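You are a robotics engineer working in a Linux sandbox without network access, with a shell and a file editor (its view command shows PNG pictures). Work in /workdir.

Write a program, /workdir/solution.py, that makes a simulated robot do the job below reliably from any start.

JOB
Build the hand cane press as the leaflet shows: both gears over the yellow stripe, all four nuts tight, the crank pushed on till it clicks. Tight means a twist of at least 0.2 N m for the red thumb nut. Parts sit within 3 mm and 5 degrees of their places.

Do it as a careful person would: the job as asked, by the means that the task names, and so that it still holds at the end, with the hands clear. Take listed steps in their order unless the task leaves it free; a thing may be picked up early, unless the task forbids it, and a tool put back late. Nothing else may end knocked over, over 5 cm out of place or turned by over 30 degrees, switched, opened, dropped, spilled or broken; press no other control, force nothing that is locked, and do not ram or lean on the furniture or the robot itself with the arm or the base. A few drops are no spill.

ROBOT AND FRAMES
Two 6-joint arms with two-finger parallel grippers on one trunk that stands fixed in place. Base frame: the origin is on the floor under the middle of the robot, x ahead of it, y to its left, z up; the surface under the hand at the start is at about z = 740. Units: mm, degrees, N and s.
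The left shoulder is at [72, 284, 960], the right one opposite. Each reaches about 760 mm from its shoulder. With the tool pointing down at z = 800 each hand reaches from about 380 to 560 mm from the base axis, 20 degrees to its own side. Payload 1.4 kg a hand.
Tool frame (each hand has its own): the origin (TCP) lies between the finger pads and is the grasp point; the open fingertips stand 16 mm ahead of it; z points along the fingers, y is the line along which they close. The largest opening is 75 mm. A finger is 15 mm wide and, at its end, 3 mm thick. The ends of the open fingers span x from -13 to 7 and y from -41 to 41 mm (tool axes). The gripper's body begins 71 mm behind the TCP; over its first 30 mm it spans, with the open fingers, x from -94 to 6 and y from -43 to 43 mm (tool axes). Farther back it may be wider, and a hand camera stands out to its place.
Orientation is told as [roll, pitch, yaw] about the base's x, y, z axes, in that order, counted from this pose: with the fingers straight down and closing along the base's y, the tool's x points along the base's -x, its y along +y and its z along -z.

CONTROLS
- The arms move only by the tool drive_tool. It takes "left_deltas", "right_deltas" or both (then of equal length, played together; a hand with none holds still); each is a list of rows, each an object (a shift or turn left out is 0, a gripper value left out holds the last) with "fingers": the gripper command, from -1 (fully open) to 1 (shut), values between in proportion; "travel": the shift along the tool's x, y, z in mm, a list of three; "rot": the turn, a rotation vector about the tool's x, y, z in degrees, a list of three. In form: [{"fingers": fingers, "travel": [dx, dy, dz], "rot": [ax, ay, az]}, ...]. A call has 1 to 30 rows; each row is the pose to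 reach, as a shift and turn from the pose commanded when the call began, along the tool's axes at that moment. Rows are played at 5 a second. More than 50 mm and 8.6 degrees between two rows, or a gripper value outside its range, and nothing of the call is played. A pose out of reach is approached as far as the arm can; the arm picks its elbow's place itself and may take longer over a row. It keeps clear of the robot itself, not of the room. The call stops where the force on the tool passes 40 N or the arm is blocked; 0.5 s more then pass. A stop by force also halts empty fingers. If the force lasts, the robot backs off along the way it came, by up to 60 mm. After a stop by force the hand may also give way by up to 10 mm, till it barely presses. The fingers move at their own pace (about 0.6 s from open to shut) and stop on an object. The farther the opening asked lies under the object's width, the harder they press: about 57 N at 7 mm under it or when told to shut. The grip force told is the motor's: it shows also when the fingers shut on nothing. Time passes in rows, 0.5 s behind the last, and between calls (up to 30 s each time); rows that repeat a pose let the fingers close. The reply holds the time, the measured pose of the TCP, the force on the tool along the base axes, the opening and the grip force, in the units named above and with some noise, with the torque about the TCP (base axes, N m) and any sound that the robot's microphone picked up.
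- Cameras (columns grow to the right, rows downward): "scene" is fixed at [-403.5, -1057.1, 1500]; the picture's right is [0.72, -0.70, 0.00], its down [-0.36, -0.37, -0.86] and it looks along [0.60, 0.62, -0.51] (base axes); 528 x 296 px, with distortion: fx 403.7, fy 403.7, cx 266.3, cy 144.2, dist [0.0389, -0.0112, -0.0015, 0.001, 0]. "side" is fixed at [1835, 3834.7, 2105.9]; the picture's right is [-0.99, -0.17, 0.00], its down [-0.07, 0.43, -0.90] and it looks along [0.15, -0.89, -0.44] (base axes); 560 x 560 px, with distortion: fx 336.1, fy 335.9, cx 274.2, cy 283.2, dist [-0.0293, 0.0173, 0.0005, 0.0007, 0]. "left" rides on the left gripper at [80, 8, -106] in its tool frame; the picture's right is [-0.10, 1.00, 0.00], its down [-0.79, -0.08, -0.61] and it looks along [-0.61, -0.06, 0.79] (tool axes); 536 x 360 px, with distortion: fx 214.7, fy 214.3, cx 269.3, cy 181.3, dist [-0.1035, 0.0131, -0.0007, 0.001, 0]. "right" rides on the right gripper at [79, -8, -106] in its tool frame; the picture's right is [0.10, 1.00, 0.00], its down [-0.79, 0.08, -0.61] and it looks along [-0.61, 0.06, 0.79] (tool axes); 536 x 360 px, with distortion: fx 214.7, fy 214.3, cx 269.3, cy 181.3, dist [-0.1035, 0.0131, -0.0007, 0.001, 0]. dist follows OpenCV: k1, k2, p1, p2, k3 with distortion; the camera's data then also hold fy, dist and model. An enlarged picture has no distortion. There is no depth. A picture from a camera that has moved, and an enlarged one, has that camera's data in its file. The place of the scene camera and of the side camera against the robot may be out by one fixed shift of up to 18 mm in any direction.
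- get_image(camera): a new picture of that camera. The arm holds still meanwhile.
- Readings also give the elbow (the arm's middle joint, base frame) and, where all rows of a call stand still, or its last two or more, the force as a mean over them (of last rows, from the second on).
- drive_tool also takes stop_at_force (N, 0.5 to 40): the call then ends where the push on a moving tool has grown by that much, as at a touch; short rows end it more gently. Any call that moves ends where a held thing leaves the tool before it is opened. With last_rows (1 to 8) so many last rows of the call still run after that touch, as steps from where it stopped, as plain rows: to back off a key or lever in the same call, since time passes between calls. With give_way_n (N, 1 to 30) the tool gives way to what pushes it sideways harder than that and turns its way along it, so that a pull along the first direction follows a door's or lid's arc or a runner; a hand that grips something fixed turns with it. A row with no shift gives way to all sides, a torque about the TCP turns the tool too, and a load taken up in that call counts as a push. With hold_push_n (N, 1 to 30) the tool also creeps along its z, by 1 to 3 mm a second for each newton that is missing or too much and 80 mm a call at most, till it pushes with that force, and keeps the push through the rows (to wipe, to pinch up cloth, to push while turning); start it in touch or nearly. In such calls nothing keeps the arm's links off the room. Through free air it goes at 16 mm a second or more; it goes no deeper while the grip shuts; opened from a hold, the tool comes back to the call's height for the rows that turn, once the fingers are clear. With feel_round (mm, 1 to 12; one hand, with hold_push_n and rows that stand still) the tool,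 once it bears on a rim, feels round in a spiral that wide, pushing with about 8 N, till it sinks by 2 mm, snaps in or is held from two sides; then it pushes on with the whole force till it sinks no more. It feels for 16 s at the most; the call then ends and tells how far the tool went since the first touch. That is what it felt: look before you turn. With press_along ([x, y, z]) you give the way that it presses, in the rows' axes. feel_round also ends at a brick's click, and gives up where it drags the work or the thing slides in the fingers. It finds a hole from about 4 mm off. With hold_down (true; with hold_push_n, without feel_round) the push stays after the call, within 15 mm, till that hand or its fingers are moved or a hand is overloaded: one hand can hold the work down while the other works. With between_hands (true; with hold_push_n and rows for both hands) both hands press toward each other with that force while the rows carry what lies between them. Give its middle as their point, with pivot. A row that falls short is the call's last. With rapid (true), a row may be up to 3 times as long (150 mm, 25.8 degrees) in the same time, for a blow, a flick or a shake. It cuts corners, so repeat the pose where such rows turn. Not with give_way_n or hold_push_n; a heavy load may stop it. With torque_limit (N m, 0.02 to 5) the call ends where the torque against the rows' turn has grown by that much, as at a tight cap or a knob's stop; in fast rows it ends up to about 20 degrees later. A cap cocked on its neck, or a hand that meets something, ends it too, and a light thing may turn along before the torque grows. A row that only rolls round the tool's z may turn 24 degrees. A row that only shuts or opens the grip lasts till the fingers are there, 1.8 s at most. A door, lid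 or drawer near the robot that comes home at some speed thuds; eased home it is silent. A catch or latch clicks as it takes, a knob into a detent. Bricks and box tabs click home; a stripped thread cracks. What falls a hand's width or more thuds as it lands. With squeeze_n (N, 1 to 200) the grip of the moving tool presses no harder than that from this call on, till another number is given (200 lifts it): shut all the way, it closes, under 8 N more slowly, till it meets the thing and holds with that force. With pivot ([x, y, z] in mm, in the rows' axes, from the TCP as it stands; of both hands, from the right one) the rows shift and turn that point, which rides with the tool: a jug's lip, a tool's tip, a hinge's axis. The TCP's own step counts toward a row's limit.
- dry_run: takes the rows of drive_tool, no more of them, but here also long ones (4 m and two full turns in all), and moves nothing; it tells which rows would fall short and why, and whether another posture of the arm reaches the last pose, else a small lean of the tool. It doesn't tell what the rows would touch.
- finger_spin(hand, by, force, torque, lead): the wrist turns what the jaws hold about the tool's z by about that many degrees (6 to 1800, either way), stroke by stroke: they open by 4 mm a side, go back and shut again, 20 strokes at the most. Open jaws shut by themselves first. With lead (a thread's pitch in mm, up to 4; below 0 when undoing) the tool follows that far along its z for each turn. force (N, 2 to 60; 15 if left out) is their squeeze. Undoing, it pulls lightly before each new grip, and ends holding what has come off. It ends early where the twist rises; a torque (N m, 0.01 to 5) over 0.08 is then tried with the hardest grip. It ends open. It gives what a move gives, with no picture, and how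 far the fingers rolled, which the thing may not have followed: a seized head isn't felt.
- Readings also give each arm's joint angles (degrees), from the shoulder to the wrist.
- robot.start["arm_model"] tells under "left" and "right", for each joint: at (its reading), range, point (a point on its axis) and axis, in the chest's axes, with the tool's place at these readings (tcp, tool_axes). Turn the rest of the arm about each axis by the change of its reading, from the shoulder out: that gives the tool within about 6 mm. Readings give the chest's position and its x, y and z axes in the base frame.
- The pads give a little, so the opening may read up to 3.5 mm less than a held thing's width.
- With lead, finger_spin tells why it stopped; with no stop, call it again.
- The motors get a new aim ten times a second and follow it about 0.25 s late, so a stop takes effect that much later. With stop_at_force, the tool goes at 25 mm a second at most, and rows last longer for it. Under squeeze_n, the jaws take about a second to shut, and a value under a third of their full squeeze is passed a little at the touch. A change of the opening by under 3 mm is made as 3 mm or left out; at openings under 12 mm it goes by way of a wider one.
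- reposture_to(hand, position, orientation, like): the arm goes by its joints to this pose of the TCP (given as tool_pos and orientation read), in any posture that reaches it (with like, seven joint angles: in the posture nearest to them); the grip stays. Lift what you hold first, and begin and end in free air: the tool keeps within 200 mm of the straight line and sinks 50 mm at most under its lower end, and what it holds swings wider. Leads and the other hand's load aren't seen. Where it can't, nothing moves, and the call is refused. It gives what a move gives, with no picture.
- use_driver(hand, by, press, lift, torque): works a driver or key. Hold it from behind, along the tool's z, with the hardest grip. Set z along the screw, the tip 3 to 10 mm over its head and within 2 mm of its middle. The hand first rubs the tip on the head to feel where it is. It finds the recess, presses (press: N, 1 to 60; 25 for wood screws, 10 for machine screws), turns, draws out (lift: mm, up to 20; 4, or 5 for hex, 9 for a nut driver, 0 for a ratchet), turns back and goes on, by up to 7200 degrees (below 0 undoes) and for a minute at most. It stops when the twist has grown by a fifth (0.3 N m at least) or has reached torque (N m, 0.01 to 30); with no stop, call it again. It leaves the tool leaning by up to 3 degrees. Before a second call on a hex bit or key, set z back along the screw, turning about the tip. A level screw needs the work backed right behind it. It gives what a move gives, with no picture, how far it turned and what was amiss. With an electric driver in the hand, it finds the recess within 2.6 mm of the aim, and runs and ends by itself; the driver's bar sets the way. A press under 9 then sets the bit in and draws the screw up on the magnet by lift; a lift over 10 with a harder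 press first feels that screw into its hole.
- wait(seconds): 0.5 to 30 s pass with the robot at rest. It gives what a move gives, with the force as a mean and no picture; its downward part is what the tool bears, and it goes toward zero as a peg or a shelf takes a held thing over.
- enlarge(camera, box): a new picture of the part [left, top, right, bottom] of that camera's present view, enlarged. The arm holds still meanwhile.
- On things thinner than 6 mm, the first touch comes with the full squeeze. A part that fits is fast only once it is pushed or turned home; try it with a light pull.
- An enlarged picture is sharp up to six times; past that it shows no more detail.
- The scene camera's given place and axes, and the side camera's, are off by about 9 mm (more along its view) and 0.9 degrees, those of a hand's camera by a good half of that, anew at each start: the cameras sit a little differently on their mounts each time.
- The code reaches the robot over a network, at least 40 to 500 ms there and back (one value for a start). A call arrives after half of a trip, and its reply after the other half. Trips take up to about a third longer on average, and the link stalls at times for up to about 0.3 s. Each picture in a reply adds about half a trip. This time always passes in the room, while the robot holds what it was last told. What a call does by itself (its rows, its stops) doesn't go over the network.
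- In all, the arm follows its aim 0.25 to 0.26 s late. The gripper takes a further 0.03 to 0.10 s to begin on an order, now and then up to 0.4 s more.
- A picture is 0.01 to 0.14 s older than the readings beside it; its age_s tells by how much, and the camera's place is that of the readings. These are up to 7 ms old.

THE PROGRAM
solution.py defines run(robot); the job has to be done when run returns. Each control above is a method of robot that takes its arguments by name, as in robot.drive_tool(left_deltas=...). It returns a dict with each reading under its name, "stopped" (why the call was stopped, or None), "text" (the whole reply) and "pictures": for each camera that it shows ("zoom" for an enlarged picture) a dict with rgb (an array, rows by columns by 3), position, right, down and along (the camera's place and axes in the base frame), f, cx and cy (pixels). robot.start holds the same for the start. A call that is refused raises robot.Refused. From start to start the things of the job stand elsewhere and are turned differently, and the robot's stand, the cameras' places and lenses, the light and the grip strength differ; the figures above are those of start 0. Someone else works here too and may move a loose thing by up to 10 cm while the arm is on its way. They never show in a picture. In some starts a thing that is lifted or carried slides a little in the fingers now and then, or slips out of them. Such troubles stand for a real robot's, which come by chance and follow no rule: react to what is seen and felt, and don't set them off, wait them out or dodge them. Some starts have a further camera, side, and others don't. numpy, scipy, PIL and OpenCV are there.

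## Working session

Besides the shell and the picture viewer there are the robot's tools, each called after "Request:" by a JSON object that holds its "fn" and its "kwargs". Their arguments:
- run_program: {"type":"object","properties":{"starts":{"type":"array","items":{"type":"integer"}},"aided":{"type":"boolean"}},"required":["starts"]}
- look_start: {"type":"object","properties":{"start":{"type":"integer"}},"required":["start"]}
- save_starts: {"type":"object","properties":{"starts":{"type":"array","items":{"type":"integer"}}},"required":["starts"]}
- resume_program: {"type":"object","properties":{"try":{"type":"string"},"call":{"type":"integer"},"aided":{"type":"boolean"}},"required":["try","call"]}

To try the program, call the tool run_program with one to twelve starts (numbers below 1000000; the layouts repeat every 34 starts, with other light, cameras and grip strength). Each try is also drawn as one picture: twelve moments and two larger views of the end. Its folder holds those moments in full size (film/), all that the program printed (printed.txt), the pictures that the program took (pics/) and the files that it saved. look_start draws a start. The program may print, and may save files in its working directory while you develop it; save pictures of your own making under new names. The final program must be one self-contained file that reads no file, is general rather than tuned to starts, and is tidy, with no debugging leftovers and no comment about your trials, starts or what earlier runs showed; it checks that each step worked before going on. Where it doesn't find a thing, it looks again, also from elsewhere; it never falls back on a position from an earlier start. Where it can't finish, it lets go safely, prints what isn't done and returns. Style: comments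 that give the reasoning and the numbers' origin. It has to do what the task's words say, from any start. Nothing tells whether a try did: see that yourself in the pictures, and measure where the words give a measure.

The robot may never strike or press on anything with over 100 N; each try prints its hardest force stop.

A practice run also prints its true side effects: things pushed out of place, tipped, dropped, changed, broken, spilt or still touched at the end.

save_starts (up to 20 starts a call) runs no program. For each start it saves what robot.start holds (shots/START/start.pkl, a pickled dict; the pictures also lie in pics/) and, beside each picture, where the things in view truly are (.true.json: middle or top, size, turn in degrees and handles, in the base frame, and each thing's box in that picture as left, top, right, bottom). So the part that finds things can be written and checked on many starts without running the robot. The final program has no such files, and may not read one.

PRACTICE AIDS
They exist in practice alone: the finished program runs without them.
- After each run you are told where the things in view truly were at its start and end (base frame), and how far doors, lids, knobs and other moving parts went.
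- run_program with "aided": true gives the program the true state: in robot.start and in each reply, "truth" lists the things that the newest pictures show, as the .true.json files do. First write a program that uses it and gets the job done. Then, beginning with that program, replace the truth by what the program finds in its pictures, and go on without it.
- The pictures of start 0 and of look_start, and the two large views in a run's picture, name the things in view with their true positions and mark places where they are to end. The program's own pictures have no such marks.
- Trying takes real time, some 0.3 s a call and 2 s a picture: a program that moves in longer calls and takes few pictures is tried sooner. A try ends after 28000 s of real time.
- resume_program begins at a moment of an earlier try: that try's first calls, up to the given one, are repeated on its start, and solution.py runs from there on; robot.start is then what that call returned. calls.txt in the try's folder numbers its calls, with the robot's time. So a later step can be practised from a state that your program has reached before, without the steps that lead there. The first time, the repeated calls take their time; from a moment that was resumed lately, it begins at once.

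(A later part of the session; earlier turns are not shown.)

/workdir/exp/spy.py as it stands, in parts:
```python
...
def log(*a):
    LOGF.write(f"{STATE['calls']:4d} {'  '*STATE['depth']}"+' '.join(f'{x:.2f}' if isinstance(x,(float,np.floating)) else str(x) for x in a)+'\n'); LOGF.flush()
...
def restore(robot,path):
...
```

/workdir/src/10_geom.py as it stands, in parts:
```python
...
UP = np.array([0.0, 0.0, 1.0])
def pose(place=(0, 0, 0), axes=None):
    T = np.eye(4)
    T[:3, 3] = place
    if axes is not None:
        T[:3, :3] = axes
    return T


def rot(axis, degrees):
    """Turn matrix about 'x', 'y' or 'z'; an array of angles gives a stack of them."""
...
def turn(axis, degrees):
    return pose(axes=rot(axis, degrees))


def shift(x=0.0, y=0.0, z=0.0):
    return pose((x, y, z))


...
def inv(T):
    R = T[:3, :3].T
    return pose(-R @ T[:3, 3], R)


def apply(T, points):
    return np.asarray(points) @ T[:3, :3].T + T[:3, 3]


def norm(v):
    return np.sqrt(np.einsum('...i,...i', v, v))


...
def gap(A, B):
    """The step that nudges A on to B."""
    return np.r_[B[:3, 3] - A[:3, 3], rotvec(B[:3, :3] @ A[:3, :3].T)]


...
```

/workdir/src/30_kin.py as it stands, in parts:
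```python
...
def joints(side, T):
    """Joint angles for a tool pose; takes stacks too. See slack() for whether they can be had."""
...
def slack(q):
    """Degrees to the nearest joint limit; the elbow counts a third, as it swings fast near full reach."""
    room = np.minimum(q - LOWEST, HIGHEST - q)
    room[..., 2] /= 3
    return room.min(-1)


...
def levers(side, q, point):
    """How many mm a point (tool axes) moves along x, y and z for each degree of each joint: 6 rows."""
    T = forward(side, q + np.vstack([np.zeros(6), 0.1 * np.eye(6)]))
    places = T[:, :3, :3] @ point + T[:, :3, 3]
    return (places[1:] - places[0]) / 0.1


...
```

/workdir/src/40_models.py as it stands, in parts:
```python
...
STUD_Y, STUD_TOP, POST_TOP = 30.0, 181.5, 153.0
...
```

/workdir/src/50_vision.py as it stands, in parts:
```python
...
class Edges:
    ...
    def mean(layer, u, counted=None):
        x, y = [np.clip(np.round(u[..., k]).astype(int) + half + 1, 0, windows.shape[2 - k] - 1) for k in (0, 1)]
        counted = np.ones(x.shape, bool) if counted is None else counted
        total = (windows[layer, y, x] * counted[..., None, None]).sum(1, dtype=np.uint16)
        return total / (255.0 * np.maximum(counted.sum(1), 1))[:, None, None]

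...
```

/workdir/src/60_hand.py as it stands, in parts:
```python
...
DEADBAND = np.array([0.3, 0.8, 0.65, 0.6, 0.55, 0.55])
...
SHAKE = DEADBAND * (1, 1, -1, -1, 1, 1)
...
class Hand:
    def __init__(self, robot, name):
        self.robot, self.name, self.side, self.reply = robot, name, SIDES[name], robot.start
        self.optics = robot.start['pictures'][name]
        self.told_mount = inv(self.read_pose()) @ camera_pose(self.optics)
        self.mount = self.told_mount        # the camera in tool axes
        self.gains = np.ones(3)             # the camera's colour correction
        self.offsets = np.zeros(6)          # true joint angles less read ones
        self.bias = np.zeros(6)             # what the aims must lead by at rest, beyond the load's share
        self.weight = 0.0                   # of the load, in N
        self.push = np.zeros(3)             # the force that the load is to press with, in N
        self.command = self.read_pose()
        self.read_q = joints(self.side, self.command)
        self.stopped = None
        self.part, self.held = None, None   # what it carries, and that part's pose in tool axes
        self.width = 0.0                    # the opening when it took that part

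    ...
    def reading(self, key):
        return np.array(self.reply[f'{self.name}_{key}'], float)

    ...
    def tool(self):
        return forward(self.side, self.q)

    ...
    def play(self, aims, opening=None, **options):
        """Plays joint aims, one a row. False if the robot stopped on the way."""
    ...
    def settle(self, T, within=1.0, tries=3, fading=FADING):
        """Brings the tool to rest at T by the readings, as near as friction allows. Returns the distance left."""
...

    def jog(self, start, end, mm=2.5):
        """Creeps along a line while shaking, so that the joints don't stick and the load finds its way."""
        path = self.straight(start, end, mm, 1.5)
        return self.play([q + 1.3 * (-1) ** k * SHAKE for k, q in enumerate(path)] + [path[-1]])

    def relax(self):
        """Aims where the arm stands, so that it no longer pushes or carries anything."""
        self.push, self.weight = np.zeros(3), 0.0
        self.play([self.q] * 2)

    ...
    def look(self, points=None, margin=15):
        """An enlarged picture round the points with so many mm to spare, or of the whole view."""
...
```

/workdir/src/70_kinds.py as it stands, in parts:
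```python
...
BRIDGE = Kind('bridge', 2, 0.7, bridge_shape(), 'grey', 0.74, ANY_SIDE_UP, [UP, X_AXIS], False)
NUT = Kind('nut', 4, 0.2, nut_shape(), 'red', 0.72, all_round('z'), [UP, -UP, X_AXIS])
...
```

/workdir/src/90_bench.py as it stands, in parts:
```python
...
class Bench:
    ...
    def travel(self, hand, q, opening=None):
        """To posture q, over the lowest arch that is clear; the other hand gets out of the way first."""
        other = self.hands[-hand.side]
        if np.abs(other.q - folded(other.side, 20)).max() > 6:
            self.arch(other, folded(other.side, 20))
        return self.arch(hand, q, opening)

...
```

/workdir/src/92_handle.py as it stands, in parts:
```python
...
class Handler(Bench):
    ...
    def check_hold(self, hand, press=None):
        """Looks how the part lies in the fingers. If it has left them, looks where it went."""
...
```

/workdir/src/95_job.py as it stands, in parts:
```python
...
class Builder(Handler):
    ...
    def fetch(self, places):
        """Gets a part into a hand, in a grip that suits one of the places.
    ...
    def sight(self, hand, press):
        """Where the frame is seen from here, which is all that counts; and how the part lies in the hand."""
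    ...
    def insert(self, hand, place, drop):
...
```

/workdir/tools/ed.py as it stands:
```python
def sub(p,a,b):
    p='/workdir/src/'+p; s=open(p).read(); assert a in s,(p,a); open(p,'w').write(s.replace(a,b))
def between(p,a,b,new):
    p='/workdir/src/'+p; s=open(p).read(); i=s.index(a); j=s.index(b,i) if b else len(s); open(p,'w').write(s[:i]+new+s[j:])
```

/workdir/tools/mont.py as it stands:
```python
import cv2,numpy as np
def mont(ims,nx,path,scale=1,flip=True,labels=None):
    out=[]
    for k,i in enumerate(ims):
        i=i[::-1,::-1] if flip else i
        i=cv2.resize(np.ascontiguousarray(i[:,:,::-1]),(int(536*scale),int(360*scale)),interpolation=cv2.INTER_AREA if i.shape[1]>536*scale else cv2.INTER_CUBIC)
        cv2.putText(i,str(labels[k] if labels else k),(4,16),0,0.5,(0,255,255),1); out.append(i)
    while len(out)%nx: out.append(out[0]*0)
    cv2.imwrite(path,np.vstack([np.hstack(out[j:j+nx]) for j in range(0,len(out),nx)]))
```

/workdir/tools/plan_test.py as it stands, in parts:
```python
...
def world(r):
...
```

```bash
cd /workdir; cat src/95_job.py exp/spy.py exp/r1.py exp/r4.py tools/build.sh tools/ed.py tools/off.py tools/ov.py
```

```text
# ----------------------------------------------------------------------------
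# Building the press
# ----------------------------------------------------------------------------
class Builder(Handler):
    def __init__(self, robot):
        super().__init__(robot)
        self.steps = leaflet()

    def prepare(self):
        self.draw_near({step[0].kind: step[0] for step in self.steps})

    def fetch(self, places):
        """Gets a part into a hand, in a grip that suits one of the places.

        Returns the hand, that place and how far above it the hand must let go.
        """
        world, kind = self.world, places[0].kind
        plans = {side: np.array([world.place_costs(side, place, world.press) for place in places]) for side in self.hands}
        ends = {side: plan[:, 0].min(0) for side, plan in plans.items()}
        if min(cost.min() for cost in ends.values()) == np.inf:
            raise Unfinished(f'neither hand can reach the place of the {kind.name}')
        for _ in range(10):
            loose = [p for p in world.parts if p.kind is kind and not p.fitted]
            if not loose:
                if not self.note_parts(self.tour()) and not self.note_parts(self.tour(25, 260)):
                    break
                continue
            starts = {(p, side): world.table_costs(side, kind, p.pose, world.solids(p)).min(1) + kind.grip_costs
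                      for p in loose for side in self.hands}
            direct = {key: (cost + ends[key[1]].min(1)).min() for key, cost in starts.items()}
            part, side = min(direct, key=direct.get)
            if direct[part, side] < np.inf:
                grip = self.take(part, side, ends[side])
                if grip:
                    costs, drops = plans[side][:, :, grip[0], grip[1]].T
                    return self.hands[side], places[costs.argmin()], drops[costs.argmin()]
            elif not any(self.move(p, ends) for p in sorted(loose, key=lambda p: min(starts[p, side].min() for side in ends))):
                break
        raise Unfinished(f'no {kind.name} could be taken up')

    def sight(self, hand, press):
        """Where the frame is seen from here, which is all that counts; and how the part lies in the hand."""
        world = self.world
        screens = [(p.kind.shape, press @ p.pose, 1.0) for p in world.parts if p.fitted]
        if hand.part:
            screens.append((hand.part.kind.shape, hand.tool @ hand.held, 1.5))
        picture = hand.look(apply(press, FRAME.corners), 5)
        T, score, _ = fit(picture, FRAME, press, springs(5, 0.8), (14, 9, 6, 4, 3), 'green', screens, most=700)
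        return T if score > 0.4 else press

    def line_up(self, hand, T, press):
        """Brings the held part to pose T (press axes) by sight. Returns the frame as seen, None if the part is lost."""
        for _ in range(4):
            press = self.sight(hand, press)
            if not self.check_hold(hand, press):
                return None
            tool = press @ T @ inv(hand.held)
            step = gap(hand.tool, tool)
            near = norm(step[:3]) < 4 and norm(step[3:]) < 2.5
            if not near:
                hand.glide(tool, 10)
            hand.settle(tool, 1.3, 2)
            if near:
                break
        return press

    def advance(self, hand, start, end):
        """Takes the held part from one pose toward another, in stages so short that a snag does no harm.

        Returns how far short of the end it stays.
        """
        way = unit(end[:3, 3] - start[:3, 3])
        for T in line(start, end, 16, 6):
            moving = hand.jog(start @ inv(hand.held), T @ inv(hand.held))
            if not moving or gap(hand.tool @ hand.held, T)[:3] @ way > 6:
                break
            start = T
        return gap(hand.tool @ hand.held, end)[:3] @ way

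    def feel(self, hand, way, force=5):
        """Lets the robot feel round for the way in."""
        reply = self.robot.drive_tool(**{hand.name + '_deltas': [{}] * 2}, hold_push_n=force, feel_round=5,
                                      press_along=(way @ hand.tool[:3, :3]).tolist())
        before = hand.tool
        hand.take(reply, None)
        log('felt', gap(before, hand.tool), hand.reading('contact_force'), reply['time'])
        self.check_hold(hand)
        before = hand.tool
        hand.take(self.robot.drive_tool(**{hand.name + '_deltas': [{}] * 3}), hand.command)
        log('rest', gap(before, hand.tool), hand.reading('contact_force'))

    def insert(self, hand, place, drop):
        press, kind = self.world.press, place.kind
        goal = shift(z=drop) @ place.pose if kind is not NUT else shift(z=11) @ place.pose
        corners = [*place.way, goal if kind is not CRANK else shift(x=11) @ place.pose]
        self.travel(hand, joints(hand.side, press @ corners[0] @ inv(hand.held)))
        for k, (here, there) in enumerate(zip(corners, corners[1:])):
            if k < min(place.stations):
                hand.glide(press @ there @ inv(hand.held), 8)
                continue
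            for _ in range(4):
                if k in place.stations:
                    press = self.line_up(hand, here, press)
                    if press is None:
                        return False
                way = unit(gap(press @ here, press @ there)[:3])
                if self.advance(hand, press @ here, press @ there) < 4.5:
                    break
                if kind is NUT: break
                self.feel(hand, way)
                if gap(hand.tool @ hand.held, press @ there)[:3] @ way < 4.5:
                    break
                hand.glide(press @ here @ inv(hand.held), 8)
        press = self.sight(hand, press)
        self.check_hold(hand, press)
        part = hand.part
        if kind is NUT:
            self.screw(hand, place, press)
        elif kind is CRANK:
            self.push_on(hand, place, press)
        elif not drop:
            self.bed(hand, press @ place.pose)
        self.let_go(hand, 3)
        part.fitted, part.pose, place.part = True, place.pose, part
        if kind is CRANK:
            hand.glide(hand.tool @ shift(z=-50), 8)
        else:
            hand.glide(lifted(hand.tool, 20), 6)
            hand.play(hand.led(self.way_out(hand, place, press)))
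        press = self.sight(hand, press)
        self.verify(hand, place, press)
        return True

    def way_out(self, hand, place, press):
        tools = [hand.tool] + [T for T in press @ np.array(place.way[::-1]) @ inv(hand.held) if T[2, 3] > hand.tool[2, 3]]
        return np.vstack([hand.straight(a, b, 10) for a, b in zip(tools, tools[1:] + tools[-1:])])

    def verify(self, hand, place, press):
        T = press @ place.pose
        picture = hand.look(apply(T, place.kind.shape.probes), 15)
        screens = [(shape, S, 1.0) for shape, S in self.world.solids(place.part, press=press) if shape is not CRADLES]
        found = refine(picture, place.kind, T, springs(3, 3), 4, screens)
        return likeness(picture, place.kind, found, screens)

    def bed(self, hand, T):
        """Presses the held part down lightly and rocks it sideways, so that it finds the bottom of its seat."""
        tool = T @ inv(hand.held)
        hand.weight, hand.push = 0.0, -3 * UP
        rocks = [nudge(tool, np.r_[mm * T[:3, 1], 0, 0, 0]) for mm in (0, 4, 4, -4, -4, 2, -2, 0)]
        hand.play([q + k * SHAKE for q, k in zip(joints(hand.side, np.array(rocks)), FADING)])
        return gap(T, hand.tool @ hand.held)

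    def screw(self, hand, place, press):
        self.feel(hand, -UP)
        press = self.sight(hand, press); self.check_hold(hand, press)
        log('on stud', gap(press @ place.pose, hand.tool @ hand.held))
        nut, grip, side = press @ place.pose, inv(hand.held), hand.side
        nut[:2, 3] = (hand.tool @ hand.held)[:2, 3]
        height = (hand.tool @ hand.held)[2, 3] - nut[2, 3]

        def aims(a, b, pace, z):
            return list(joints(side, nut @ np.array([shift(z=z) @ turn('z', -v) for v in np.linspace(a, b, int(abs(b - a) / pace) + 2)]) @ grip))
        angles = np.arange(-240, 241, 5)
        free = slack(joints(side, nut @ np.array([shift(z=height) @ turn('z', -v) for v in angles]) @ grip)) > 4
        first, last = angles[48 - np.cumprod(free[47::-1]).sum()], angles[48 + np.cumprod(free[49:]).sum()]
        log('stroke', first, last, height)
        hand.weight, start = 0.0, 0
        for n in range(30):
            hand.push = -2 * UP * (n < 3)
            path = aims(start, last, 8 if n < 2 else 20, height)
            done = not hand.play(path[:1] * 4 + path, 0, squeeze_n=15, torque_limit=0.25, rapid=True)
            height = max(height - 1.25 * (last - start) / 360, 0)
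            log('fwd', n, height, gap(forward(side, path[-1]), hand.tool), hand.opening, hand.reading('contact_force'), hand.reading('ft_torque').round(2).tolist(), hand.reply['time'])
            hand.push = np.zeros(3)
            path = aims(last if not done else -rotvec(nut[:3, :3].T @ (hand.tool @ hand.held)[:3, :3])[2], first, 22, height)
            hand.play(path[:1] * 3 + path, 42, rapid=True)
            start = first
            log('back', gap(forward(side, path[-1]), hand.tool), hand.opening)
            if n % 4 == 0 or done:
                seen = self.sight_bare(hand, press)
                T = seen @ shift(z=height) @ place.pose
                found = refine(hand.look(apply(T, NUT.shape.probes), 15), NUT, T, springs((1, 1, 5), 3), 4)
                log('nut at', gap(seen @ place.pose, found), 'in hand', gap(hand.tool @ hand.held, found)[:3])
            if done and height < 3:
                break
        for limit in (0.3, 0.4):
            path = aims(first, first + 60, 2, 0)
            hand.play(path[:1] * 5, 0, squeeze_n=40)
            hand.play(path, 0, torque_limit=limit)
            log('tight', limit, gap(forward(side, path[0]), hand.tool), hand.reading('ft_torque').round(2).tolist())
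            hand.play([hand.q] * 3 + path[:1] * 2, 42, squeeze_n=200)

    def sight_bare(self, hand, press):
        part, hand.part = hand.part, None
        seen = self.sight(hand, press)
        hand.part = part
        return seen

    def push_on(self, hand, place, press):
        for force in (6, 12, 18, 24, 30):
            hand.push = -force * press[:3, 0]
            q = joints(hand.side, press @ shift(x=4) @ place.pose @ inv(hand.held))
            hand.play([q + k * SHAKE for k in (1.5, -1.5, 1.5, -1.5, 0)])
            log('pushed', force, gap(press @ place.pose, hand.tool @ hand.held), hand.reading('contact_force'))
            if 'click' in hand.reply['text']:
                break
        hand.push = np.zeros(3)
        hand.play([hand.q] * 2)
        self.sight(hand, press)

    def fit_part(self, places):
        return self.insert(*self.fetch([place for place in places if place.part is None]))


# ---- development wrapper: logs, overlays, checkpoints ----
import pickle,time,os,functools,traceback,builtins
np.set_printoptions(precision=1,suppress=True,linewidth=200)
LOGF=open('log.txt','w'); os.makedirs('ov',exist_ok=True); os.makedirs('ck',exist_ok=True)
STATE=dict(calls=0,depth=0,pic=None,t=0.)
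def log(*a):
    LOGF.write(f"{STATE['calls']:4d} {'  '*STATE['depth']}"+' '.join(f'{x:.2f}' if isinstance(x,(float,np.floating)) else str(x) for x in a)+'\n'); LOGF.flush()
SHAPES={k.name:k.shape for k in KINDS+[LONG]}; SHAPES.update(frame=FRAME,cradles=CRADLES,f0=FINGER_SHAPES[0],f1=FINGER_SHAPES[1],body=BODY_SHAPE)
NAMED={**{'S'+n:s for n,s in SHAPES.items()},**{'K'+k.name:k for k in KINDS+[LONG]}}
class Spy:
    def __init__(s,r): s.r=r; s.start=r.start
    def __getattr__(s,n):
        f=getattr(s.r,n)
        if n=='Refused': return f
        def g(**k):
            r=f(**k); STATE['calls']+=1; STATE['t']=r.get('time',STATE['t']); STATE['reply']=r
            if r.get('truth'): STATE['truth']=r['truth']
            t=r['text']; extra=[l for l in t.split('\n') if l.strip() and not l.startswith(('left_','right_','time','chest')) and 'joints allow' not in l]
            if n!='enlarge' and (r['stopped'] or extra): log('!!',n,r['stopped'],' | '.join(extra)[:400])
            return r
        return g
def flush_pic():
    p=STATE['pic']
    if p is None: return
    im=(255*np.clip(p.rgb/255,0,1)**0.8).astype(np.uint8); im=cv2.resize(im,None,fx=2,fy=2,interpolation=cv2.INTER_CUBIC)
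    for (S,_),(T,scr) in p.fits.items():
        k,_=S.seen_edges(apply(inv(T),p.eye)); X=apply(T,S.points[k]); X=X[p.shows(X,scr)]
        for a,b in (p.project(X)[0]*2+.5).round().astype(int): cv2.circle(im,(int(a),int(b)),1,(255,0,255) if S is FRAME else (0,255,255),-1)
    cv2.imwrite(f'ov/{p.n:04d}.jpg',im[::-1,::-1,::-1],[1,88]); STATE['pic']=None
_look,_fit,_like=Hand.look,fit,likeness
def look_(s,*a,**k):
    flush_pic(); p=_look(s,*a,**k); p.n=STATE['calls']; p.fits={}; STATE['pic']=p
    d=dict(STATE['reply']['pictures']['zoom']); d['rgb']=cv2.imencode('.png',d['rgb'])[1]
    pickle.dump(dict(pic=d,camera=p.camera,tool=s.tool,opening=s.opening,gains=s.gains.copy(),side=s.side,held=s.held if s.part else None,kind=s.part.kind.name if s.part else None,
        press=JOB[0].world.press if JOB and JOB[0].world else None,where=STATE.get('where')),open(f'ov/{p.n:04d}.pkl','wb'))
    return p
Hand.look=look_
def fit(picture,shape,T,stiffness,reaches,colour=None,screens=(),belief=None,most=400):
    r=_fit(picture,shape,T,stiffness,reaches,colour,screens,belief,most)
    if not STATE.get('quiet') and hasattr(picture,'fits'):
        picture.fits[(shape,tuple(np.round(T[:3,3]/40)))]=(r[0],screens)
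        log('fit',[n for n,s in SHAPES.items() if s is shape],r[1],r[2].count,gap(T,r[0]))
    return r
def likeness(picture,kind,T,screens=()):
    r=_like(picture,kind,T,screens)
    if not STATE.get('quiet'): log('likeness',kind.name,*r)
    return r
def quiet(name):
    f=globals()[name]
    def g(*a,**k):
        q=STATE.get('quiet'); STATE['quiet']=True
        try: r=f(*a,**k)
        finally: STATE['quiet']=q
        if not q and name=='recognise':
            log('recognise',a[1].name,r[0])
            if r[1] is not None: a[0].fits[(a[1].shape,'r')]=(r[1],())
        if name=='find_parts':
            for p in r:
                log('found',p.kind.name,p.middle,'up',p.pose[2,:3])
                for pic in a[0]: pic.fits[(p.kind.shape,id(p))]=(p.pose,())
            for pic in a[0]: STATE['pic']=pic; flush_pic()
        return r
    globals()[name]=g
for n in ('recognise','find_parts','seek_frame'): quiet(n)
def brief(x):
    if isinstance(x,Hand): return x.name
    if isinstance(x,Part): return f'{x.kind.name}@{x.middle}'
    if isinstance(x,Place): return f'{x.kind.name}>{x.pose[:3,3]}'
    if isinstance(x,np.ndarray): return f'T{x[:3,3]}' if x.shape==(4,4) else str(x) if x.size<8 else '.'
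    if isinstance(x,(tuple,list)) and len(x)<5: return '('+','.join(brief(y) for y in x)+')'
    if isinstance(x,(float,np.floating)): return f'{x:.2f}'
    return str(x) if isinstance(x,(int,bool,str,np.integer,np.bool_,type(None))) else '.'
def trace(cls,name):
    f=getattr(cls,name)
    def g(s,*a,**k):
        log(name,*[brief(x) for x in a]); STATE['depth']+=1; w=STATE.get('where'); STATE['where']=name
        try: r=f(s,*a,**k)
        finally: STATE['depth']-=1; STATE['where']=w
        log(name,'->',brief(r)); return r
    setattr(cls,name,g)
def aimed(name):
    f=getattr(Hand,name)
    def g(s,T,*a,**k):
        r=f(s,T,*a,**k); log(s.name,name,T[:3,3],'miss',gap(T,s.tool),'F',s.reading('contact_force'),'open',s.opening); return r
    setattr(Hand,name,g)
for n in ('glide','settle'): aimed(n)
_jog=Hand.jog
def jog_(s,a,T,*x):
    r=_jog(s,a,T,*x); log(s.name,'jog',T[:3,3],'miss',gap(T,s.tool),'F',s.reading('contact_force')); return r
Hand.jog=jog_
_grip=Hand.grip
def grip_(s,o,**k):
    T=s.tool; _grip(s,o,**k); log(s.name,'grip',o,'->',s.opening,s.reading('finger_force'),'moved',gap(T,s.tool))
Hand.grip=grip_
_both=drive_both
def drive_both(hands,aims,*a,**k):
    r=_both(hands,aims,*a,**k); log('both',*[f"{h.tool[:3,3]} lag{gap(forward(h.side,q[-1]),h.tool)} F{h.reading('contact_force')}" for h,q in zip(hands,aims)]); return r
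_arch=Bench.arch
def arch_(s,h,q,*a):
    r=_arch(s,h,q,*a); log(h.name,'arch',q,'miss',gap(forward(h.side,q),h.tool),'dq',(h.q-q).round(2).tolist()); return r
Bench.arch=arch_
for c in (Bench,Handler,Builder):
    for n,f in list(vars(c).items()):
        if callable(f) and not isinstance(f,staticmethod) and n not in('__init__','arch','travel','viewpoint','sight_frame','balance','relocate'): trace(c,n)
JOB=[]; TRACE=[]
_take=Hand.take
def take_(s,reply,command):
    _take(s,reply,command); TRACE.append(dict(call=STATE['calls'],side=s.side,q=s.read_q,aim=joints(s.side,s.command),F=s.reading('contact_force'),M=s.reading('ft_torque'),part=s.part.kind.name if s.part else None,where=STATE.get('where'),tag=STATE.get('tag'),true=s.q,bias=s.bias.copy(),held=s.held))
Hand.take=take_
class P(pickle.Pickler):
    def persistent_id(s,o):
        if isinstance(o,Spy): return 'robot'
        if isinstance(o,(Shape,Kind)):
            for n,v in NAMED.items():
                if v is o: return n
        if isinstance(o,type) and o.__name__ in('Hand','Part','World','Ground','Place','Builder'): return 'C'+o.__name__
def checkpoint(job,tag,**extra):
    flush_pic(); P(open(f'ck/{tag}.pkl','wb')).dump((STATE['calls'],job,extra)); log('CHECKPOINT',tag,'call',STATE['calls'],'t',STATE['t'],'cpu',time.process_time())
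def restore(robot,path):
    class U(pickle.Unpickler):
        def persistent_load(s,n): return robot if n=='robot' else globals()[n[1:]] if n[0]=='C' else NAMED[n]
    STATE['calls'],job,extra=U(open(path,'rb')).load()
    fresh=leaflet()
    for a,b in zip(fresh,job.steps):
        for x,y in zip(a,b): x.part=y.part
    for h in job.hands.values():
        for k,v in dict(bias=np.zeros(6),weight=0.,push=np.zeros(3)).items(): h.__dict__.setdefault(k,v)
        h.__dict__.pop('droop',None)
    for p in job.world.parts: p.__dict__.setdefault('rise',0.)
    job.steps=fresh; JOB[:]=[job]
    return job
def guarded(f):
    def run(robot):
        try: f(Spy(robot))
        except Exception: log(traceback.format_exc()); builtins.print(traceback.format_exc()[-600:])
        flush_pic(); pickle.dump(TRACE,open('trace.pkl','wb'))
    return run
@guarded
def run(robot):
    job=Builder(robot); JOB[:]=[job]
    job.get_bearings(); job.survey(); checkpoint(job,'survey')
    job.prepare(); checkpoint(job,'near')
@guarded
def run(robot):
    job=restore(robot,'/workdir/runs/015_start2/ck/near.pkl'); todo=[7,7,8,9]
    for p in job.world.parts:
        if p.kind is BRIDGE: p.pose=pose((666,p.pose[1,3],755),rot('z',90))
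    for m,n in enumerate(todo):
        try: job.fit_part(job.steps[n])
        except Unfinished as e: log('UNFINISHED',e)
        checkpoint(job,f's{n}_{m}')
#!/bin/bash
# usage: build.sh UPTO extra.py
cd /workdir; : > solution.py
for f in src/*.py; do n=$(basename $f); [[ ${n:0:2} > $1 ]] || cat $f >> solution.py; done
shift; for f in "$@"; do cat $f >> solution.py; done
python3 -m py_compile solution.py
def sub(p,a,b):
    p='/workdir/src/'+p; s=open(p).read(); assert a in s,(p,a); open(p,'w').write(s.replace(a,b))
def between(p,a,b,new):
    p='/workdir/src/'+p; s=open(p).read(); i=s.index(a); j=s.index(b,i) if b else len(s); open(p,'w').write(s[:i]+new+s[j:])
# offline: load sources + spy's restore
import sys; sys.path.insert(0,'/workdir/tools')
from dev import *
def offline(g):
    load_src('99',g); os.makedirs('/tmp/off',exist_ok=True); os.chdir('/tmp/off'); exec(open('/workdir/exp/spy.py').read(),g)
import sys,glob; sys.path.insert(0,'/workdir/tools')
from dev import *
r=sys.argv[1]; fs=sorted(glob.glob(f'/workdir/runs/{r}/ov/*.jpg')); n=lambda f:int(f[-8:-4]); sel=[]
for a in sys.argv[2:]:
    if '-' in a: lo,hi=map(int,a.split('-')); sel+=[f for f in fs if lo<=n(f)<=hi]
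    else: sel+=[f for f in fs if n(f)==int(a)]
nx=1 if len(sel)==1 else 2 if len(sel)<=4 else 3 if len(sel)<=9 else 4; w={1:1072,2:800,3:600,4:480}[nx]
mont([cv2.imread(f)[...,::-1] for f in sel],nx,w=w,h=w*2//3,flip=False,labels=[n(f) for f in sel])
```

```bash
cd /workdir; ls runs | tail -30; python3 tools/ov.py 021_start2 157-163; grep -n "screw\|felt\|on stud\|stroke" runs/021_start2/log.txt | head -20; cat tools/dev.py | head -80
```

```text
008_start1
008_start11
009_start1
009_start11
010_start1
010_start16
011_start1
012_start1
013_start0
013_start1
014_start10
014_start12
014_start17
014_start2
014_start20
014_start21
014_start22
014_start25
014_start3
014_start4
014_start5
014_start9
015_start2
015_start5
016_start2
017_start2
018_start2
019_start2
020_start2
021_start2
133: 158     screw right nut>[ 64.  -30.  175.5] T[438.   89.4 740.6]
136: 159         felt [ 3.6 -2.8 -4.3  7.9 -0.7  2.4] [-2.2  2.7  9.6] 256.00
154: 163       on stud [  1.8   8.6  12.6 -10.7  -5.5   0.5]
155: 163       stroke -15 135 12.58
275: 247     screw -> None
import sys,pickle,glob,time,os
os.environ['OPENBLAS_NUM_THREADS']='1'
sys.path.insert(0,'/workdir/tools')
from mont import mont
import numpy as np, cv2
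np.set_printoptions(precision=2,suppress=True,linewidth=200)
def load_src(upto='99',g=None):
    g={} if g is None else g
    for f in sorted(glob.glob('/workdir/src/*.py')):
        if f.split('/')[-1][:2]<=upto: exec(compile(open(f).read(),f,'exec'),g)
    def overlay(pic,S,T,im=None,col=(255,0,255),screens=(),gamma=0.8):
        if im is None: im=(255*np.clip(pic.rgb/255,0,1)**gamma).astype(np.uint8)
        k,_=S.seen_edges(g['apply'](g['inv'](T),pic.eye)); X=g['apply'](T,S.points[k]); X=X[pic.shows(X,screens)]
        for a,b in pic.project(X)[0].round().astype(int): cv2.circle(im,(int(a),int(b)),0,col)
        return im
    g['overlay']=overlay
    return g
def data(run):
    D=pickle.load(open(f'/workdir/runs/{run}/data.pkl','rb'))
    if os.path.exists(f'/workdir/runs/{run}/cal.pkl'): D.update(pickle.load(open(f'/workdir/runs/{run}/cal.pkl','rb')))
    for s in D['log']:
        if s['pic']['rgb'].ndim<3: s['pic']['rgb']=cv2.imdecode(s['pic']['rgb'],1)
    return D
def mont(ims,nx,path='/workdir/view/a.png',w=400,h=280,flip=True,labels=None):
    out=[]
    for k,i in enumerate(ims):
        i=i[::-1,::-1] if flip else i
        if i.ndim==2: i=np.dstack([i]*3)
        s=min(w/i.shape[1],h/i.shape[0]); j=cv2.resize(np.ascontiguousarray(i[:,:,::-1]),None,fx=s,fy=s,interpolation=cv2.INTER_AREA if s<1 else cv2.INTER_CUBIC)[:h,:w]
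        c=np.zeros((h,w,3),np.uint8); c[:j.shape[0],:j.shape[1]]=j
        cv2.putText(c,str(labels[k] if labels else k),(4,14),0,0.45,(0,255,255),1); out.append(c)
    while len(out)%nx: out.append(out[0]*0)
    cv2.imwrite(path,np.vstack([np.hstack(out[j:j+nx]) for j in range(0,len(out),nx)]))
def shapefit(g,build,P,free,views,iters=3,reaches=(4,3),prior=2.0,pitch=2.0,plain=None,colour=None,minsc=0.45,most=600):
    # views: [pic,T,stiffness,belief,screens]
    for it in range(iters):
        S=g['Shape'](*build(P),pitch=pitch)
        if plain: S.plain=plain(S.points)
        dC=[]
        for n in free:
            pc,mk=build({**P,n:P[n]+1e-3}); dC.append((np.vstack(list(pc)+[m for m,_ in mk])-S.corners)/1e-3)
        dC=np.array(dC); A=np.eye(len(free))/prior**2; b=np.zeros(len(free)); sc=[]
        for v in views:
            T,s,e=g['fit'](v[0],S,v[1],v[2],reaches,colour,v[4],v[3],most); sc.append(s)
            if s<minsc: continue
            step=g['gap'](v[1]*0+T,T); v[1]=T
            e=g['Edges'](v[0],S,T,reaches[-1],colour,v[4],most); pull=g['gap'](T,v[3]); e.solve([1.3,1.0],v[2],pull); k=e.index
            dX=(dC[:,S.ends[k,0]]*(1-S.part[k])+dC[:,S.ends[k,1]]*S.part[k])@T[:3,:3].T
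            Jp=(dX*e.J[:,:3]).sum(2).T; w=e.trust; Hi=np.linalg.inv(e.information+v[2]); B=(Jp.T*w)@e.J
            A+=(Jp.T*w)@Jp-B@Hi@B.T; b+=(Jp.T*w)@e.aim-B@Hi@((e.J.T*w)@e.aim+v[2]@pull)
        d=np.linalg.solve(A,b)
        for n,x in zip(free,d): P[n]=P[n]+1.3*x
    sd=np.sqrt(np.diag(np.linalg.inv(A)))
    print(' '.join(f'{n}={P[n]:.2f}' for n,s in zip(free,sd)),'| score',np.mean(sc).round(3),len(sc))
    return S
RUNS=sorted(r.split('/')[-2] for r in glob.glob('/workdir/runs/01[3-6]_*/data.pkl'))
def truth_of(run):
    from truth import load
    return load(int(run.split('start')[1])%34)
def picture(g,D,s):
    H=D['hands'][s['h']]; tool=g['forward'](g['SIDES'][s['h']],s['q']+H['offsets']+g['sag'](s['q'])); half=s['opening']/2
    p=g['Picture'](s['pic'],tool@H['mount'],[(g['FINGER_SHAPES'][0],tool@g['shift'](y=half),1.),(g['FINGER_SHAPES'][1],tool@g['shift'](y=-half),1.),(g['BODY_SHAPE'],tool,3.)],H.get('gains',np.ones(3)))
    return p
def gains(g,D):
    for h,H in D['hands'].items():
        s=[s for s in D['log'] if s['h']==h and s['tag']=='survey'][0]; p=picture(g,D,s)
        P=g['apply'](D['F'],g['box'](np.arange(-60,61,10),np.arange(-200,-94,10),[0])); P=P[p.shows(P)]
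        m=np.median(g['sample'](p.rgb,p.project(P)[0][None])[0],0)
        H['gains']=g['TABLE_RGB']/m if m.max()<240 else np.full(3,g['TABLE_RGB'][1]/m[1])
    return D
def shot(g,run,n):
    d=pickle.load(open(f'/workdir/runs/{run}/ov/{n:04d}.pkl','rb')); d['pic']['rgb']=cv2.imdecode(d['pic']['rgb'],1); tool=d['tool']; half=d['opening']/2
    p=g['Picture'](d['pic'],d['camera'],[(g['FINGER_SHAPES'][0],tool@g['shift'](y=half),1.),(g['FINGER_SHAPES'][1],tool@g['shift'](y=-half),1.),(g['BODY_SHAPE'],tool,3.)],d['gains'])
    p.d=d
    return p
```

View /workdir/view/a.png

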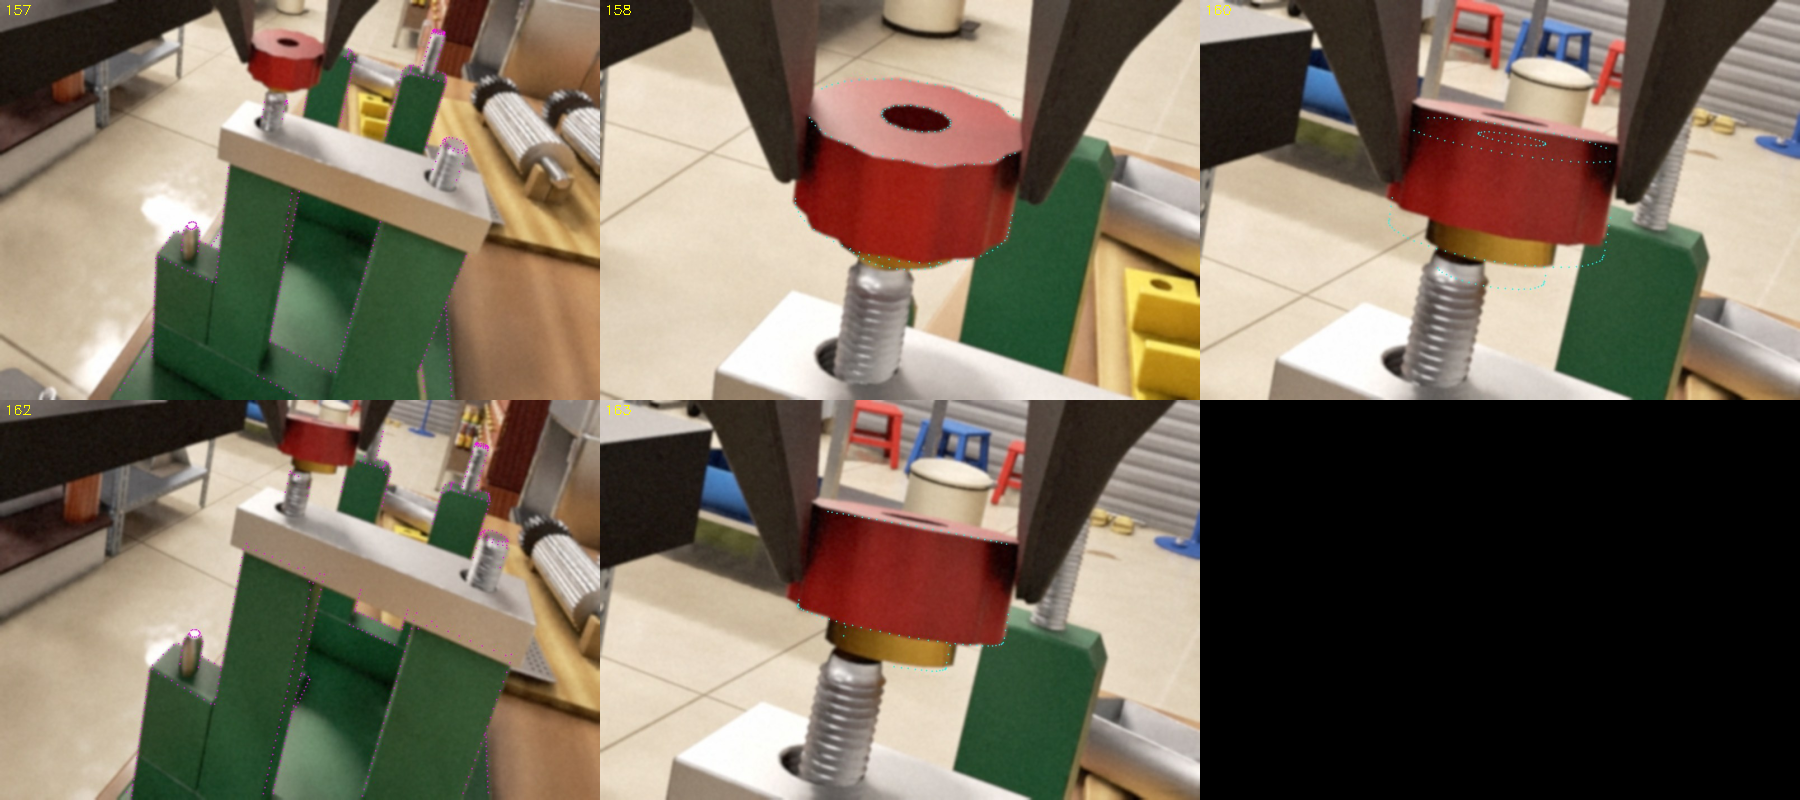

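View /workdir/start0/pics/000_scene.png

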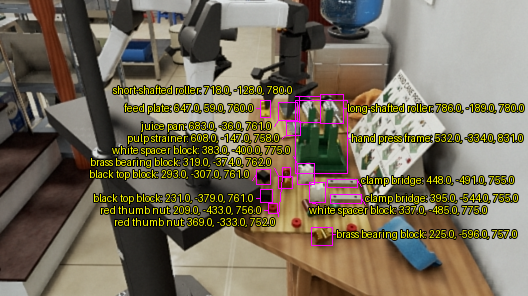

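```bash
cd /workdir; cat > /tmp/e.py <<'EOF'
import sys; sys.path.insert(0,'/workdir/tools')
from ed import *
sub('60_hand.py',"""        self.weight = 0.0                   # of the load, in N
""","""        self.leads = np.array([-DEADBAND, DEADBAND])      # and what they must lead by to move back and forth
        self.weight = 0.0                   # of the load, in N
""")
between('60_hand.py',"    def jog(","    def relax(",'''    def creep(self, T, way=-UP, mm=3.0):
        """Moves slowly to T, and learns from the miss how far each joint's aim has to lead.

        It is most exact across the given way. Returns the step that is left for what the hand holds.
        """
        held = np.eye(4) if self.part is None else self.held
        start, goal = self.q, joints(self.side, T)
        J = levers(self.side, goal, held[:3, 3])
        # A big joint with only a millimetre to go stays put; the wrist, which sticks less, makes up for it.
        stays = (np.abs(goal - start) * norm(J) < 1.0) & (np.arange(6) < 3)
        across = np.eye(3) - 0.9 * np.outer(way, way)
        goal[3:5] += np.linalg.lstsq(across @ J[3:5].T, across @ ((goal - start)[stays] @ J[stays]), rcond=0.1)[0]
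        goal[stays] = start[stays]
        back, forth = goal < start - 0.04, goal > start + 0.04
        lead = np.select([back, forth], self.leads, self.leads.mean(0))
        self.play(np.linspace(start, goal, int(norm(gap(self.tool, T)[:3]) / mm) + 2) + lead)
        lag = np.clip(goal + lead - self.q, [-2 * DEADBAND, 0 * DEADBAND], [0 * DEADBAND, 2 * DEADBAND])
        self.leads = np.where([back, forth], lag, self.leads)
        return gap(self.tool @ held, T @ held)

''')
EOF
python3 /tmp/e.py
python3 - <<'EOF'
s=open('/workdir/exp/spy.py').read()
i=s.index('_jog=Hand.jog'); j=s.index('_grip=Hand.grip')
s=s[:i]+'''_creep=Hand.creep
def creep_(s,T,*x,**k):
    a=s.tool; r=_creep(s,T,*x,**k); log(s.name,'creep by',gap(a,T)[:3],'left',r,'F',s.reading('contact_force')); return r
Hand.creep=creep_
'''+s[j:]
s=s.replace("dict(bias=np.zeros(6),","dict(leads=np.array([-DEADBAND,DEADBAND]),bias=np.zeros(6),")
open('/workdir/exp/spy.py','w').write(s)
EOF
cat > exp/n1.py <<'EOF'
def nut_state(job,hand,press,place,tag):
    press=job.sight(hand,press); job.check_hold(hand,press)
    T=inv(press)@hand.tool@hand.held; mouth=apply(T,(0,0,-8))-(*place.pose[:2,3],STUD_TOP)
    log('STATE',tag,'mouth',mouth.round(2).tolist(),'tilt',(np.degrees(T[:2,2])).round(1).tolist(),'open',hand.opening,'F',hand.reading('contact_force'),'held',hand.held[:3,3])
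    return press
def rd(hand,press,place,tag):
    T=inv(press)@hand.tool@hand.held; mouth=apply(T,(0,0,-8))-(*place.pose[:2,3],STUD_TOP)
    log('read',tag,'mouth',mouth.round(2).tolist(),'tilt',(np.degrees(T[:2,2])).round(1).tolist(),'open',hand.opening,'F',hand.reading('contact_force'),'M',hand.reading('ft_torque').round(2).tolist(),'t',hand.reply['time'])
    return mouth
def at(place,z): return pose((*place.pose[:2,3],STUD_TOP+8+z))
@guarded
def run(robot):
    job=restore(robot,'/workdir/runs/015_start2/ck/near.pkl')
    for p in job.world.parts:
        if p.kind is BRIDGE: p.pose=pose((666,p.pose[1,3],755),rot('z',90))
    hand,place,drop=job.fetch([job.steps[8][2]]); side=hand.side
    press=job.world.press
    job.travel(hand,joints(side,press@at(place,22)@inv(hand.held)))
    press=nut_state(job,hand,press,place,'high')
    for z in (14,9,5): hand.creep(press@at(place,z)@inv(hand.held))
    press=nut_state(job,hand,press,place,'hover')
    for trial,off in enumerate([(0,0),(1.2,0),(0,2.0),(-2.5,0),(0,0)]):
        log('TRIAL',off)
        aim=lambda z: press@shift(*off)@at(place,z)@inv(hand.held)
        for z in (3,3,1.5,0,-1.5,-3,-3): hand.creep(aim(z)); 
        press=nut_state(job,hand,press,place,'down')
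        hand.leads=np.array([-DEADBAND,DEADBAND])
        hand.push=-3*UP; base=aim(-2)
        hand.play([joints(side,base)+k*SHAKE for k in (1,-1,1,-1,0,0)]); rd(hand,press,place,'pushed')
        for d in ((6,0),(0,6),(-6,0),(0,-6),(0,0)):
            hand.play([joints(side,shift(*d)@base)]*2); rd(hand,press,place,f'wiggle{d}')
        press=nut_state(job,hand,press,place,'wiggled')
        if trial<4:
            hand.push=np.zeros(3)
            for z in (3,6): hand.creep(aim(z))
            press=nut_state(job,hand,press,place,'up')
    nut,grip=press@at(place,-2),inv(hand.held)
    angles=np.arange(-240,241,5)
    free=slack(joints(side,nut@np.array([turn('z',-v) for v in angles])@grip))>4
    first,last=angles[48-np.cumprod(free[47::-1]).sum()],angles[48+np.cumprod(free[49:]).sum()]
    log('stroke',first,last)
    def aims(a,b,pace,z=0): return list(joints(side,nut@np.array([shift(z=z)@turn('z',-v) for v in np.linspace(a,b,int(abs(b-a)/pace)+2)])@grip))
    start=0
    for n in range(6):
        for a,b in zip(np.linspace(start,last,4),np.linspace(start,last,4)[1:]):
            hand.push=-3*UP
            hand.play(aims(a,b,7,-0.5*n)); rd(hand,press,place,f'turned {b}')
        press=nut_state(job,hand,press,place,'turned')
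        hand.push=4*UP; hand.play(aims(last,last,7,-0.5*n)+[aims(last,last,7,-0.5*n)[0]+k*SHAKE for k in (1,-1,0)]); m=rd(hand,press,place,'pulled')
        hand.push=-2*UP; hand.play(aims(last,last,7,-0.5*n)*2); rd(hand,press,place,'down again')
        hand.push=np.zeros(3); hand.play([hand.q]*2); hand.grip(42); hand.look(apply(nut,NUT.shape.probes),15)
        hand.play(aims(last,first,7,-0.5*n)); hand.settle(nut@shift(z=-0.5*n)@turn('z',-first)@grip); hand.look(apply(nut,NUT.shape.probes),15)
        hand.grip(0,squeeze_n=20); start=first
        if hand.opening<15: break
EOF
tools/build.sh 99 exp/spy.py exp/n1.py
```

```text
(no output)
```

Request:
{"fn": "resume_program", "kwargs": {"try": "015_start2", "call": 112}}

```text
start 2: the program ran to its end; ended at 322 s after 131 calls; force stops 0; side effects: cp frame is still touched; picture: runs/022_start2/film.png
truly, at the start (base frame, mm): short-shafted roller middle [599.0, 357.0, 780.0], turned -115.0 degrees; hand press frame middle [613.0, 90.0, 831.0], turned -90.0 degrees; long-shafted roller middle [690.0, 363.0, 780.0], turned -117.0 degrees; juice pan middle [428.0, 442.0, 761.0], turned 150.0 degrees; pulp strainer middle [536.0, 264.0, 758.0], turned -78.0 degrees; feed plate middle [447.0, 317.0, 760.0], turned -78.0 degrees; brass bearing block middle [509.0, -67.0, 762.0], turned -2.0 degrees; white spacer block middle [581.0, -80.0, 775.0], turned -90.0 degrees; black top block middle [412.0, -72.0, 761.0], turned 46.0 degrees; clamp bridge middle [664.0, -80.0, 755.0], turned -90.0 degrees; brass bearing block middle [506.0, -155.0, 762.0], turned -90.0 degrees; white spacer block middle [555.0, -246.0, 775.0], turned 122.0 degrees; black top block middle [431.0, -155.0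, 761.0], turned -90.0 degrees; clamp bridge middle [664.0, -155.0, 755.0], turned -90.0 degrees; red thumb nut middle [431.0, -217.0, 756.0], turned -90.0 degrees; red thumb nut middle [438.0, -298.0, 751.0], turned 145.0 degrees
truly, at the end (base frame, mm): short-shafted roller middle [599.0, 357.0, 780.0], turned -160.0 degrees; hand press frame middle [441.0, 89.0, 831.0], turned -89.0 degrees; long-shafted roller middle [690.0, 364.0, 780.0], turned -132.0 degrees; juice pan middle [428.0, 443.0, 761.0], turned 150.0 degrees; pulp strainer middle [536.0, 264.0, 758.0], turned -78.0 degrees; feed plate middle [447.0, 317.0, 760.0], turned -78.0 degrees; brass bearing block middle [509.0, -67.0, 762.0], turned -2.0 degrees; white spacer block middle [581.0, -80.0, 775.0], turned -90.0 degrees; black top block middle [412.0, -72.0, 761.0], turned 46.0 degrees; clamp bridge middle [664.0, -80.0, 755.0], turned -90.0 degrees; brass bearing block middle [506.0, -155.0, 762.0], turned -90.0 degrees; white spacer block middle [555.0, -246.0, 775.0], turned 122.0 degrees; black top block middle [431.0, -155.0, 761.0], turned -90.0 degrees; clamp bridge middle [664.0, -155.0, 755.0], turned -90.0 degrees; red thumb nut middle [431.0, -217.0, 756.0], turned -90.0 degrees; red thumb nut middle [437.0, -3.0, 763.0], turned 172.0 degrees
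```

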